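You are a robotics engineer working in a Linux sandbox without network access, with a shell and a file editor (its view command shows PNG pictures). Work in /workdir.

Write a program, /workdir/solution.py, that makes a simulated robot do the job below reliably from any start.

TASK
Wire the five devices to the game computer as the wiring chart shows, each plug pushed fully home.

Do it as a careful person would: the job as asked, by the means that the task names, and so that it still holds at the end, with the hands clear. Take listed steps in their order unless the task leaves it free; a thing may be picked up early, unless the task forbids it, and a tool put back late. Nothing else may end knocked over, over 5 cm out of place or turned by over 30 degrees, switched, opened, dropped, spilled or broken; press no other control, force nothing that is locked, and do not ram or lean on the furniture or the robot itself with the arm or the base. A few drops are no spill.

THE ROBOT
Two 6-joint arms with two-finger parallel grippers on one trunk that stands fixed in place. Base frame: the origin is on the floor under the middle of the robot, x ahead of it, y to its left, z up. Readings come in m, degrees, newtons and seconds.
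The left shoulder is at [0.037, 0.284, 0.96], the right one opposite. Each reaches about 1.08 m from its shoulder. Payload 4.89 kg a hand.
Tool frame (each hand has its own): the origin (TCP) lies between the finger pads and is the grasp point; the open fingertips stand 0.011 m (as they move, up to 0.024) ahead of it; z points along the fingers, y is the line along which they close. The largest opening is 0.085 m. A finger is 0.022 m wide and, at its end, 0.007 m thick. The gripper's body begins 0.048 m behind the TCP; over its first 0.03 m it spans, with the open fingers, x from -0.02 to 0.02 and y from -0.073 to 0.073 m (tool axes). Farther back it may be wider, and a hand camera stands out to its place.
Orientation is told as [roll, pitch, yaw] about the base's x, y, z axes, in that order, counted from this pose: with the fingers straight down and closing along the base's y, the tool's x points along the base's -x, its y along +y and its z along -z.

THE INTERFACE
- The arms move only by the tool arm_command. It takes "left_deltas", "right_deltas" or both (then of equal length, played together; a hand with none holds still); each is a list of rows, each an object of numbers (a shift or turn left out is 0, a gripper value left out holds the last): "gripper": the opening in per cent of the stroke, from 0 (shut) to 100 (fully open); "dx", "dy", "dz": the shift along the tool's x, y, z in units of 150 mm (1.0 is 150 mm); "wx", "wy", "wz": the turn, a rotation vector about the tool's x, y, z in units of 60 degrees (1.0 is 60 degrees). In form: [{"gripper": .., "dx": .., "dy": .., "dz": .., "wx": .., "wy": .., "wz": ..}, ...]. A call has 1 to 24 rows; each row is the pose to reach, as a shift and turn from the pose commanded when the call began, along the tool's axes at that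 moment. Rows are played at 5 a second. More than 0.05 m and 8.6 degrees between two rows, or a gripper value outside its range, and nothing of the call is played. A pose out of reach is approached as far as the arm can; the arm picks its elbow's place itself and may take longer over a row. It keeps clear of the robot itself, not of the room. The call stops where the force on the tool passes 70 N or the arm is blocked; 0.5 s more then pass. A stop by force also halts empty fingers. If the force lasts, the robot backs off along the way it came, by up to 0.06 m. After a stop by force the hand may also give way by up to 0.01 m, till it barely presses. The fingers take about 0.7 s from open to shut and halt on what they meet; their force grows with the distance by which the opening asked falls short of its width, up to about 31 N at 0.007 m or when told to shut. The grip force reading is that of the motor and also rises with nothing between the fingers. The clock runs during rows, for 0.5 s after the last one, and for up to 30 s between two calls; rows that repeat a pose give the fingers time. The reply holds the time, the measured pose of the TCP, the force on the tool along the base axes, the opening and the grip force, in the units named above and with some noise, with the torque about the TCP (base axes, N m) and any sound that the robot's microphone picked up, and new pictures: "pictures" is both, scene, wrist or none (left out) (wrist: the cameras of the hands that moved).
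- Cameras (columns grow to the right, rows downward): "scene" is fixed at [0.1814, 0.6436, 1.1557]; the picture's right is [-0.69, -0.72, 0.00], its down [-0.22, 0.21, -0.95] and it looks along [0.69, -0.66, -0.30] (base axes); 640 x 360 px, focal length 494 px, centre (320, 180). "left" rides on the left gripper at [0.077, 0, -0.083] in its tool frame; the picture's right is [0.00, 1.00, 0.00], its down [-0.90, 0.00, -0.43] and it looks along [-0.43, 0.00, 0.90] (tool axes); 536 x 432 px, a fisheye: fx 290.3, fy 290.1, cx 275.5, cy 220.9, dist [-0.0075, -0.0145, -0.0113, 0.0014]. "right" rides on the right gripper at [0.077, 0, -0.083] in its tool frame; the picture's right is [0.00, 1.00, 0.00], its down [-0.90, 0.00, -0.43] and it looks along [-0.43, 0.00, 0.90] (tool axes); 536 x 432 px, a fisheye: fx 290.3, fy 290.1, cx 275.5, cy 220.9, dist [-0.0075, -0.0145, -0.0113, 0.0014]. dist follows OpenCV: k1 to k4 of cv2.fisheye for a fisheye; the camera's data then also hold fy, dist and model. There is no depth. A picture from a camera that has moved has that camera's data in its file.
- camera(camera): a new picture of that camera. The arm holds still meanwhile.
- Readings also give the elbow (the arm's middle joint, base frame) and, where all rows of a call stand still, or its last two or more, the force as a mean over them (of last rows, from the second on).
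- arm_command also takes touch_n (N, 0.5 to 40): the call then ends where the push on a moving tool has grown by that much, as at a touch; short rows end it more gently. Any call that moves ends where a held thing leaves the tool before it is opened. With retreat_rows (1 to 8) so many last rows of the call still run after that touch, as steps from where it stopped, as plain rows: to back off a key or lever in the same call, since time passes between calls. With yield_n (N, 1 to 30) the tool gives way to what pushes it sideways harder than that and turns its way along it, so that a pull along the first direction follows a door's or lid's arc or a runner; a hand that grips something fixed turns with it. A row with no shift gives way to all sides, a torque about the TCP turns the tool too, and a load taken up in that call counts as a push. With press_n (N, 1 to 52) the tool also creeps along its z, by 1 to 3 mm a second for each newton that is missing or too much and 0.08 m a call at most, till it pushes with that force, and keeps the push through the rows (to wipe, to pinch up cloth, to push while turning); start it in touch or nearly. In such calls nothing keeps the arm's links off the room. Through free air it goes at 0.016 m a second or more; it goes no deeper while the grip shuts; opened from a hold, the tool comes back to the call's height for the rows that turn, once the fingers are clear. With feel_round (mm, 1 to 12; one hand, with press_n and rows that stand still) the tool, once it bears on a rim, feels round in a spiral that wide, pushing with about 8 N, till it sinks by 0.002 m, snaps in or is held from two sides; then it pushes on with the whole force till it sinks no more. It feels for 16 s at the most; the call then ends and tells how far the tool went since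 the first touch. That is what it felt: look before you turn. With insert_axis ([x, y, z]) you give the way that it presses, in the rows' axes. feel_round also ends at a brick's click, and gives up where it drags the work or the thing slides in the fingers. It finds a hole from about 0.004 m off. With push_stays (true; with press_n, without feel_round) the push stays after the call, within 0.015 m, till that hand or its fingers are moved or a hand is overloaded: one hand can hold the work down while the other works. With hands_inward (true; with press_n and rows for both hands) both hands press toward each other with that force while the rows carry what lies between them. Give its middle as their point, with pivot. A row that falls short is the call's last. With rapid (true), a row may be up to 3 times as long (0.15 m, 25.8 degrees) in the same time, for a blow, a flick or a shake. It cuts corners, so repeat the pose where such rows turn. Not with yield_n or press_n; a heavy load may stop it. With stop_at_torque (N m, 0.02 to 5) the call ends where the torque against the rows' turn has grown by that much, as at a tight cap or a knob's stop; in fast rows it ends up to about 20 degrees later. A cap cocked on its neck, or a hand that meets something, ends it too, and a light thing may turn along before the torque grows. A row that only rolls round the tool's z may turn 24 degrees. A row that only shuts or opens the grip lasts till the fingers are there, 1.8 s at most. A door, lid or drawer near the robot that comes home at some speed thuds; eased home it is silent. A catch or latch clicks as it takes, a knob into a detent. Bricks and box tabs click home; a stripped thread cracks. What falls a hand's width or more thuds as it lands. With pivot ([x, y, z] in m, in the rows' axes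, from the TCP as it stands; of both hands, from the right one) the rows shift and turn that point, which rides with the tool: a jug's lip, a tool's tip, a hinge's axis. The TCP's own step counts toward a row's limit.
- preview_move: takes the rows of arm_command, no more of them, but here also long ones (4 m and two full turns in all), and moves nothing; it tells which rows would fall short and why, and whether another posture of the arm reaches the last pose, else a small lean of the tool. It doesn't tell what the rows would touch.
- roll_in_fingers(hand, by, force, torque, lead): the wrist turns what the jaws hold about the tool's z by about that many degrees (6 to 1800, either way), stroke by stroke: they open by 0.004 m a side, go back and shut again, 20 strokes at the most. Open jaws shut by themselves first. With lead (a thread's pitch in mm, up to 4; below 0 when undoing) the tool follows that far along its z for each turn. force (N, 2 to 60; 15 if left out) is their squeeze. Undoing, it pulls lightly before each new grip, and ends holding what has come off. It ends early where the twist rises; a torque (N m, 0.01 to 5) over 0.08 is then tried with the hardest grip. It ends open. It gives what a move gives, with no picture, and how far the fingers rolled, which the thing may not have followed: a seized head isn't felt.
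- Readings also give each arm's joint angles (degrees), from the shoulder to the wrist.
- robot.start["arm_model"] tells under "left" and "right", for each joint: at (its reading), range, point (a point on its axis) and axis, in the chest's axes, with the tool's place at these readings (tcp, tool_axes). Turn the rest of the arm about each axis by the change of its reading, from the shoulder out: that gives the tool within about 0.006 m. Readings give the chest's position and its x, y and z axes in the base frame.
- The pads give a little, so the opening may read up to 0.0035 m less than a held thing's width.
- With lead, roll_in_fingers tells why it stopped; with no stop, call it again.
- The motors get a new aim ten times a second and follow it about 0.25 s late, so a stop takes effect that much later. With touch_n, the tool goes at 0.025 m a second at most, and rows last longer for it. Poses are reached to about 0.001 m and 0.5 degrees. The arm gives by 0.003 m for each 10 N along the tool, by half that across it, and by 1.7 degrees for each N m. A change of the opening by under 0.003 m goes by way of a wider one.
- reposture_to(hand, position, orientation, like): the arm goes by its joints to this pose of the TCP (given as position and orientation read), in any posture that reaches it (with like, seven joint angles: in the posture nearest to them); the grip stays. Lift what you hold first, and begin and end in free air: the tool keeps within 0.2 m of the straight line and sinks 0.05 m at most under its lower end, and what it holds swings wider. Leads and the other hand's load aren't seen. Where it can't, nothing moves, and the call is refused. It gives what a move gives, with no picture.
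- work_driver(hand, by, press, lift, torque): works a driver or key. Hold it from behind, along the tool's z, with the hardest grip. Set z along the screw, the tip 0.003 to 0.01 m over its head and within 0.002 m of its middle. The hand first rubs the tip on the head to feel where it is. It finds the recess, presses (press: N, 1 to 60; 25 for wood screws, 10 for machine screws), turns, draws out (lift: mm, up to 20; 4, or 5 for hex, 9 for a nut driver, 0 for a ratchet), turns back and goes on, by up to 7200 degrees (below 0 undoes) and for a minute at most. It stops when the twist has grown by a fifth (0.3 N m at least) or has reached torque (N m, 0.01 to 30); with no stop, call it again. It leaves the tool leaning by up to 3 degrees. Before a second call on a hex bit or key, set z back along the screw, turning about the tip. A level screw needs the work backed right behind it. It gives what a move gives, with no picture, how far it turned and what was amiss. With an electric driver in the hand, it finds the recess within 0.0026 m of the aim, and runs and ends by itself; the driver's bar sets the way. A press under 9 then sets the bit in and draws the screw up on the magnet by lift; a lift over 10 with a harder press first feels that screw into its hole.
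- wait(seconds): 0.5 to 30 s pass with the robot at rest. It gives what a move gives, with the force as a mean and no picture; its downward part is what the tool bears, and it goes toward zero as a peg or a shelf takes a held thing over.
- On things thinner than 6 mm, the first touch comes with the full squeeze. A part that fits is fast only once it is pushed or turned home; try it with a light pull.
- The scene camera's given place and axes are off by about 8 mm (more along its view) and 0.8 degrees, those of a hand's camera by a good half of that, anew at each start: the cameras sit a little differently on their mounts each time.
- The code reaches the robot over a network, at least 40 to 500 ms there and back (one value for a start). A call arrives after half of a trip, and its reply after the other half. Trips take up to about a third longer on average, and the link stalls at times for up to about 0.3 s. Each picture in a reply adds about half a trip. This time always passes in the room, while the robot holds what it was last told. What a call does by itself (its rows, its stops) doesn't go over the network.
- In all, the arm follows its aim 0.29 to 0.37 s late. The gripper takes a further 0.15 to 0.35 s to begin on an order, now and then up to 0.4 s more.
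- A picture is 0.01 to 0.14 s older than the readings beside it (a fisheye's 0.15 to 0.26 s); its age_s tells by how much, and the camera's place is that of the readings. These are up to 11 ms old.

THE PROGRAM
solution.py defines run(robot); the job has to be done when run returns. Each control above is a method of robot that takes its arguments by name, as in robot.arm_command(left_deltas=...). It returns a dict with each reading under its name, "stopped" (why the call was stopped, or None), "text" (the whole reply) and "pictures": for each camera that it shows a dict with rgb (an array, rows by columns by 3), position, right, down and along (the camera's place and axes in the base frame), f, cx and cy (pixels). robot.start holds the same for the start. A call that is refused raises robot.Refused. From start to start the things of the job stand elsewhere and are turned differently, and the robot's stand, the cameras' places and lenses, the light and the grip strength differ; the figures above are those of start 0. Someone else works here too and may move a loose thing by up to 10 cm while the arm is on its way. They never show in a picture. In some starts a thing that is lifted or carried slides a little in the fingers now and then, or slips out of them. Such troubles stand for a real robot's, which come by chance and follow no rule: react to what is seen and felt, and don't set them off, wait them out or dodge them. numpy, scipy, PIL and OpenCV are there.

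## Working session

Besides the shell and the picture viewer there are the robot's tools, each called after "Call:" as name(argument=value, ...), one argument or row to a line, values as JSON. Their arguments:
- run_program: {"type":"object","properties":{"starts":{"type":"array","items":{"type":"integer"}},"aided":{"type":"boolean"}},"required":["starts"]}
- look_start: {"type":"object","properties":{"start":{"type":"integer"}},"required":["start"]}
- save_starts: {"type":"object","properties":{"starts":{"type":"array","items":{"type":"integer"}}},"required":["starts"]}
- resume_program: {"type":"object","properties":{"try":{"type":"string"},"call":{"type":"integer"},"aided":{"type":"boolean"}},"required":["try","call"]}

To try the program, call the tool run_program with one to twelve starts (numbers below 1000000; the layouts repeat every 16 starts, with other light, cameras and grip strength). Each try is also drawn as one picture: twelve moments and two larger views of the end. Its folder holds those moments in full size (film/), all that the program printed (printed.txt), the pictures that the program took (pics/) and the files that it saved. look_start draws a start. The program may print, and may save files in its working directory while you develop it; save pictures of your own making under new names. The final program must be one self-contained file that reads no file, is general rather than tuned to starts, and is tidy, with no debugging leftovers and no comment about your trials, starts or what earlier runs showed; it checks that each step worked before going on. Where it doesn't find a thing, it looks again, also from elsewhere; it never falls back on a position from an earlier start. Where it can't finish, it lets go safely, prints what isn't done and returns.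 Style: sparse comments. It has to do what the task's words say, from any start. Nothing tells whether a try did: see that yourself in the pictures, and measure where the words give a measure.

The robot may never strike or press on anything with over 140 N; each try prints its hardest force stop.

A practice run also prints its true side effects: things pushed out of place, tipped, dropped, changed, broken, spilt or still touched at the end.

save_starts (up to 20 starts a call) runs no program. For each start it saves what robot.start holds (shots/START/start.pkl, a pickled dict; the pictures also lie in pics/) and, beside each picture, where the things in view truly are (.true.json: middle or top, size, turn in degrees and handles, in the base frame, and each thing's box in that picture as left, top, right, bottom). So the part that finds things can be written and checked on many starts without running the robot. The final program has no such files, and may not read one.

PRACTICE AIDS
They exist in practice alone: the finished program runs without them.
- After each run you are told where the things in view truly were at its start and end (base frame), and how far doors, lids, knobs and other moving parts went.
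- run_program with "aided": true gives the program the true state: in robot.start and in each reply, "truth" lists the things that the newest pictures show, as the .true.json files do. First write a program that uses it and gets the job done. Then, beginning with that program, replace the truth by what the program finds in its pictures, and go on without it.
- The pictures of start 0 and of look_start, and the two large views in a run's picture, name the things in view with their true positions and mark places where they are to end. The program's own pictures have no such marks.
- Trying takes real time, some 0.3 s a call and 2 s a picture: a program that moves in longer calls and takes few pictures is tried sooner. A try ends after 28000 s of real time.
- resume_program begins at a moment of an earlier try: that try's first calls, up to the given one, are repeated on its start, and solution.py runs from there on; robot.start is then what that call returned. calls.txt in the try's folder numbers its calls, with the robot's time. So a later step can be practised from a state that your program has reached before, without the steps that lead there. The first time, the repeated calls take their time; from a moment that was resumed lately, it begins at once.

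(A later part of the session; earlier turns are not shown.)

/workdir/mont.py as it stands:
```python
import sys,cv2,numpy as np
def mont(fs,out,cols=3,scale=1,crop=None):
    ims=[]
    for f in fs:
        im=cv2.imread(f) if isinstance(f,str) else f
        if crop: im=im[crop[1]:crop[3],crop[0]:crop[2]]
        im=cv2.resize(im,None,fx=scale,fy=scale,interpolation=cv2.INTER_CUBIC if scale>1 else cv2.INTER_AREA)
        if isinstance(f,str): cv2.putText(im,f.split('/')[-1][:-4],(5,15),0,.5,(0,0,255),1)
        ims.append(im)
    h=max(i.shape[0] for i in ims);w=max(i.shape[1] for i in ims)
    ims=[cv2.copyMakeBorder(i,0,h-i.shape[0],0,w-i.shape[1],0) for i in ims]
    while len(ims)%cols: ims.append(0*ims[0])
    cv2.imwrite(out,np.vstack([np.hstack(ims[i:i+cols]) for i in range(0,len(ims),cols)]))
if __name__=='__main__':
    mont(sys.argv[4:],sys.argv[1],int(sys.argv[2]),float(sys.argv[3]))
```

```bash
cd /workdir && python3 - <<'E'
from PIL import Image, ImageDraw
import glob
W=Image.new('RGB',(4*420,3*300))
for i,d in enumerate(sorted(glob.glob('runs/027_*'))):
    f=sorted(glob.glob(d+'/film/*.png'))[-1]
    im=Image.open(f).convert('RGB').crop((60,10,550,360)).resize((420,300)); ImageDraw.Draw(im).text((4,4),d[-3:],fill=(255,0,0))
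    W.paste(im,(420*(i%4),300*(i//4)))
W.save('v/b.png')
E
python3 - <<'E'
L=[l.split() for l in open('/workdir/runs/027_start412/calls.txt')]
prev=0;out=[]
for l in L[:170]:
    t=float(l[1]); out.append(f"{l[0]}(+{t-prev:.1f}){'C' if l[3]=='camera' else ''}"); prev=t
print(' '.join(out))
E
ls runs/027_start412/pics | grep right.png | tr '\n' ' '
```

```text
1(+3.2) 2(+3.6) 3(+3.7) 4(+3.8) 5(+3.8) 6(+3.6) 7(+3.7) 8(+6.2) 9(+2.0) 10(+2.2) 11(+1.6) 12(+1.7) 13(+3.1) 14(+1.7) 15(+1.4) 16(+3.1) 17(+2.7) 18(+4.0) 19(+6.2) 20(+2.1) 21(+2.0) 22(+1.7) 23(+1.7) 24(+0.2)C 25(+5.6) 26(+3.6) 27(+5.1) 28(+1.5) 29(+2.7) 30(+3.4) 31(+6.2) 32(+2.1) 33(+1.9) 34(+1.7) 35(+1.7) 36(+0.2)C 37(+5.4) 38(+3.5) 39(+5.2) 40(+1.5) 41(+2.7) 42(+3.8) 43(+5.5) 44(+2.0) 45(+2.1) 46(+1.7) 47(+1.6) 48(+0.3)C 49(+2.9) 50(+1.7) 51(+2.6) 52(+3.9) 53(+6.5) 54(+2.1) 55(+2.2) 56(+1.7) 57(+1.9) 58(+0.3)C 59(+5.8) 60(+3.2) 61(+5.2) 62(+1.5) 63(+2.6) 64(+3.9) 65(+4.7) 66(+2.0) 67(+2.1) 68(+1.6) 69(+1.9) 70(+0.3)C 71(+4.6) 72(+3.3) 73(+5.2) 74(+1.9) 75(+2.6) 76(+4.3) 77(+5.5) 78(+2.1) 79(+2.1) 80(+1.7) 81(+1.6) 82(+0.3)C 83(+5.4) 84(+3.5) 85(+5.9) 86(+1.5) 87(+2.7) 88(+3.8) 89(+4.2) 90(+2.1) 91(+2.0) 92(+1.7) 93(+1.6) 94(+0.3)C 95(+5.0) 96(+3.2) 97(+4.1) 98(+1.5) 99(+2.6) 100(+3.9) 101(+5.1) 102(+2.1) 103(+2.0) 104(+1.6) 105(+1.5) 106(+0.3)C 107(+5.3) 108(+3.3) 109(+4.3) 110(+1.5) 111(+2.6) 112(+3.9) 113(+4.4) 114(+2.1) 115(+2.0) 116(+1.7) 117(+1.5) 118(+0.2)C 119(+4.8) 120(+3.2) 121(+5.2) 122(+1.5) 123(+2.6) 124(+3.9) 125(+4.8) 126(+2.0) 127(+3.1) 128(+1.7) 129(+1.6) 130(+0.3)C 131(+5.1) 132(+3.2) 133(+4.7) 134(+1.5) 135(+2.7) 136(+3.8) 137(+4.2) 138(+2.0) 139(+2.0) 140(+1.7) 141(+1.5) 142(+0.3)C 143(+4.9) 144(+3.3) 145(+5.3) 146(+1.5) 147(+2.7) 148(+4.4) 149(+4.4) 150(+2.1) 151(+1.9) 152(+1.7) 153(+1.6) 154(+2.9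) 155(+2.3) 156(+2.7) 157(+2.7) 158(+2.9) 159(+1.8) 160(+1.7) 161(+1.7) 162(+2.8) 163(+2.5) 164(+2.7) 165(+2.5) 166(+1.8) 167(+1.9) 168(+1.7) 169(+1.6) 170(+2.9)
000_right.png 001_right.png 002_right.png 004_right.png 005_right.png 007_right.png 008_right.png 010_right.png 025_right.png 028_right.png 033_right.png 034_right.png 041_right.png 058_right.png 061_right.png 066_right.png 067_right.png 071_right.png 074_right.png 079_right.png 080_right.png 087_right.png 102_right.png 104_right.png 109_right.png 110_right.png 116_right.png 119_right.png 123_right.png 124_right.png 130_right.png 144_right.png 147_right.png 151_right.png 152_right.png 158_right.png 171_right.png 185_right.png 187_right.png 196_right.png 205_right.png 213_right.png 222_right.png 231_right.png 273_right.png 274_right.png 276_right.png 283_right.png 284_right.png 287_right.png 294_right.png 295_right.png 
```

View /workdir/v/b.png

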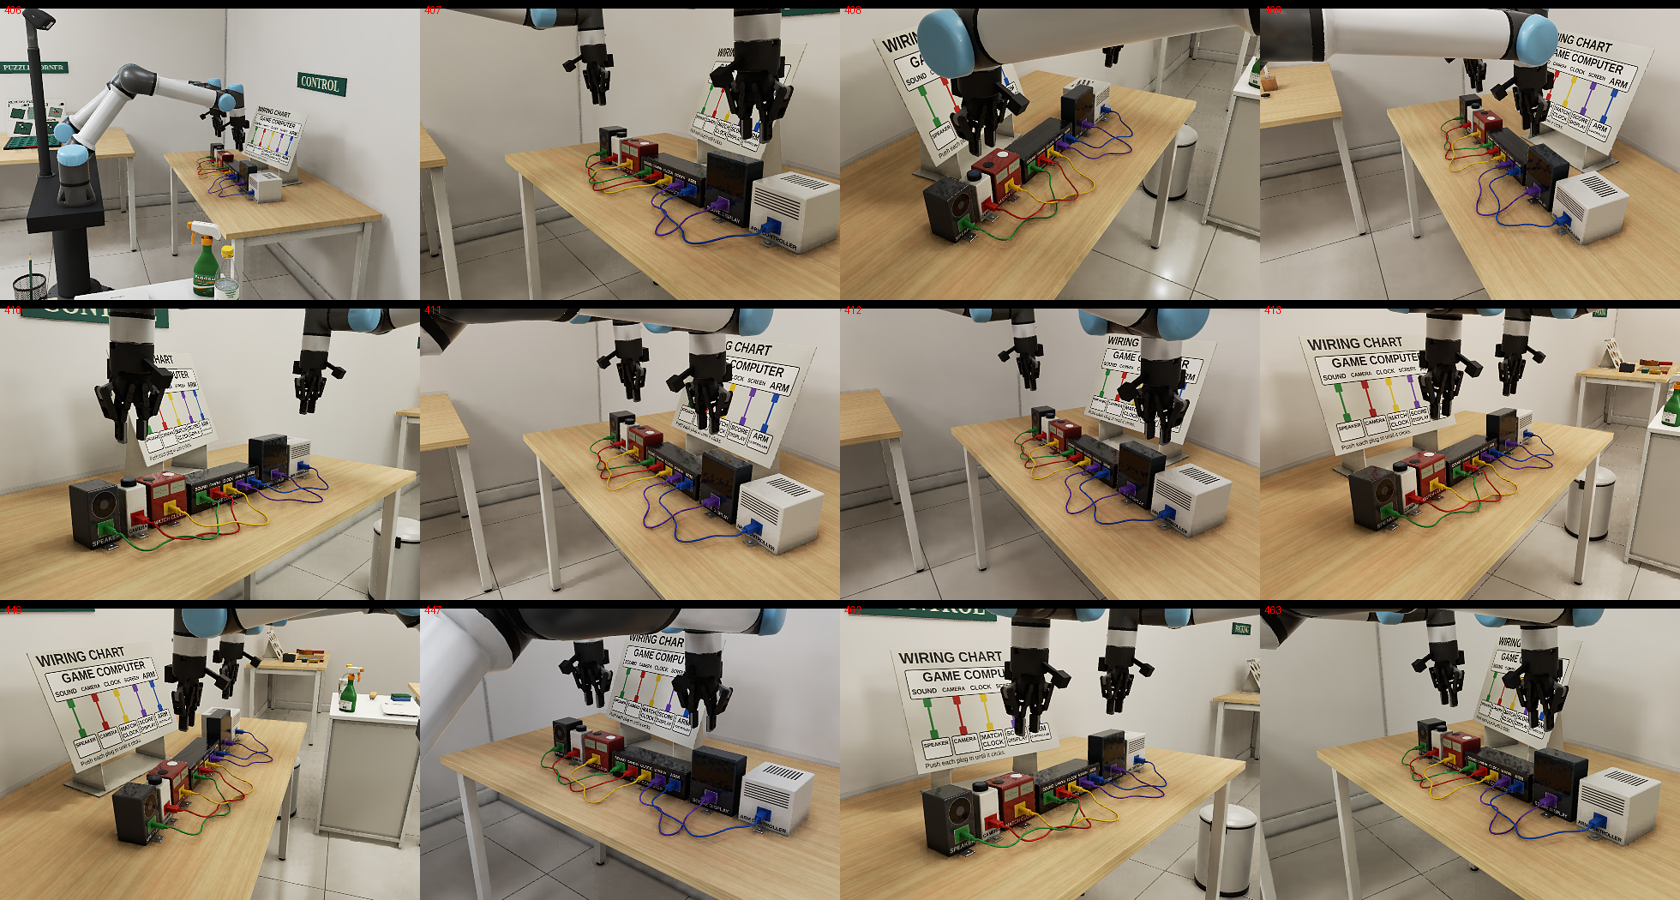

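```bash
cd /workdir && P=runs/027_start412/pics; python3 mont.py v/b.png 4 0.8 $P/061_right.png $P/066_right.png $P/067_right.png $P/071_right.png; md5sum solution.py final_v3.py runs/027_start463/solution.py
```

```text
3ef7ad0e1941fc168c3d6a45772a7456  solution.py
3ef7ad0e1941fc168c3d6a45772a7456  final_v3.py
3ef7ad0e1941fc168c3d6a45772a7456  runs/027_start463/solution.py
```

View /workdir/v/b.png

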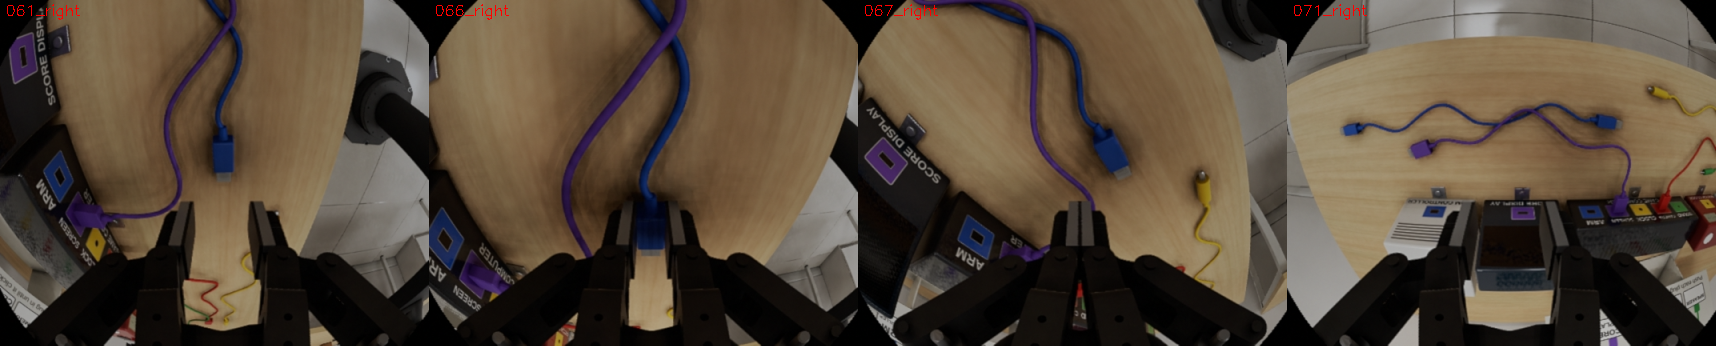

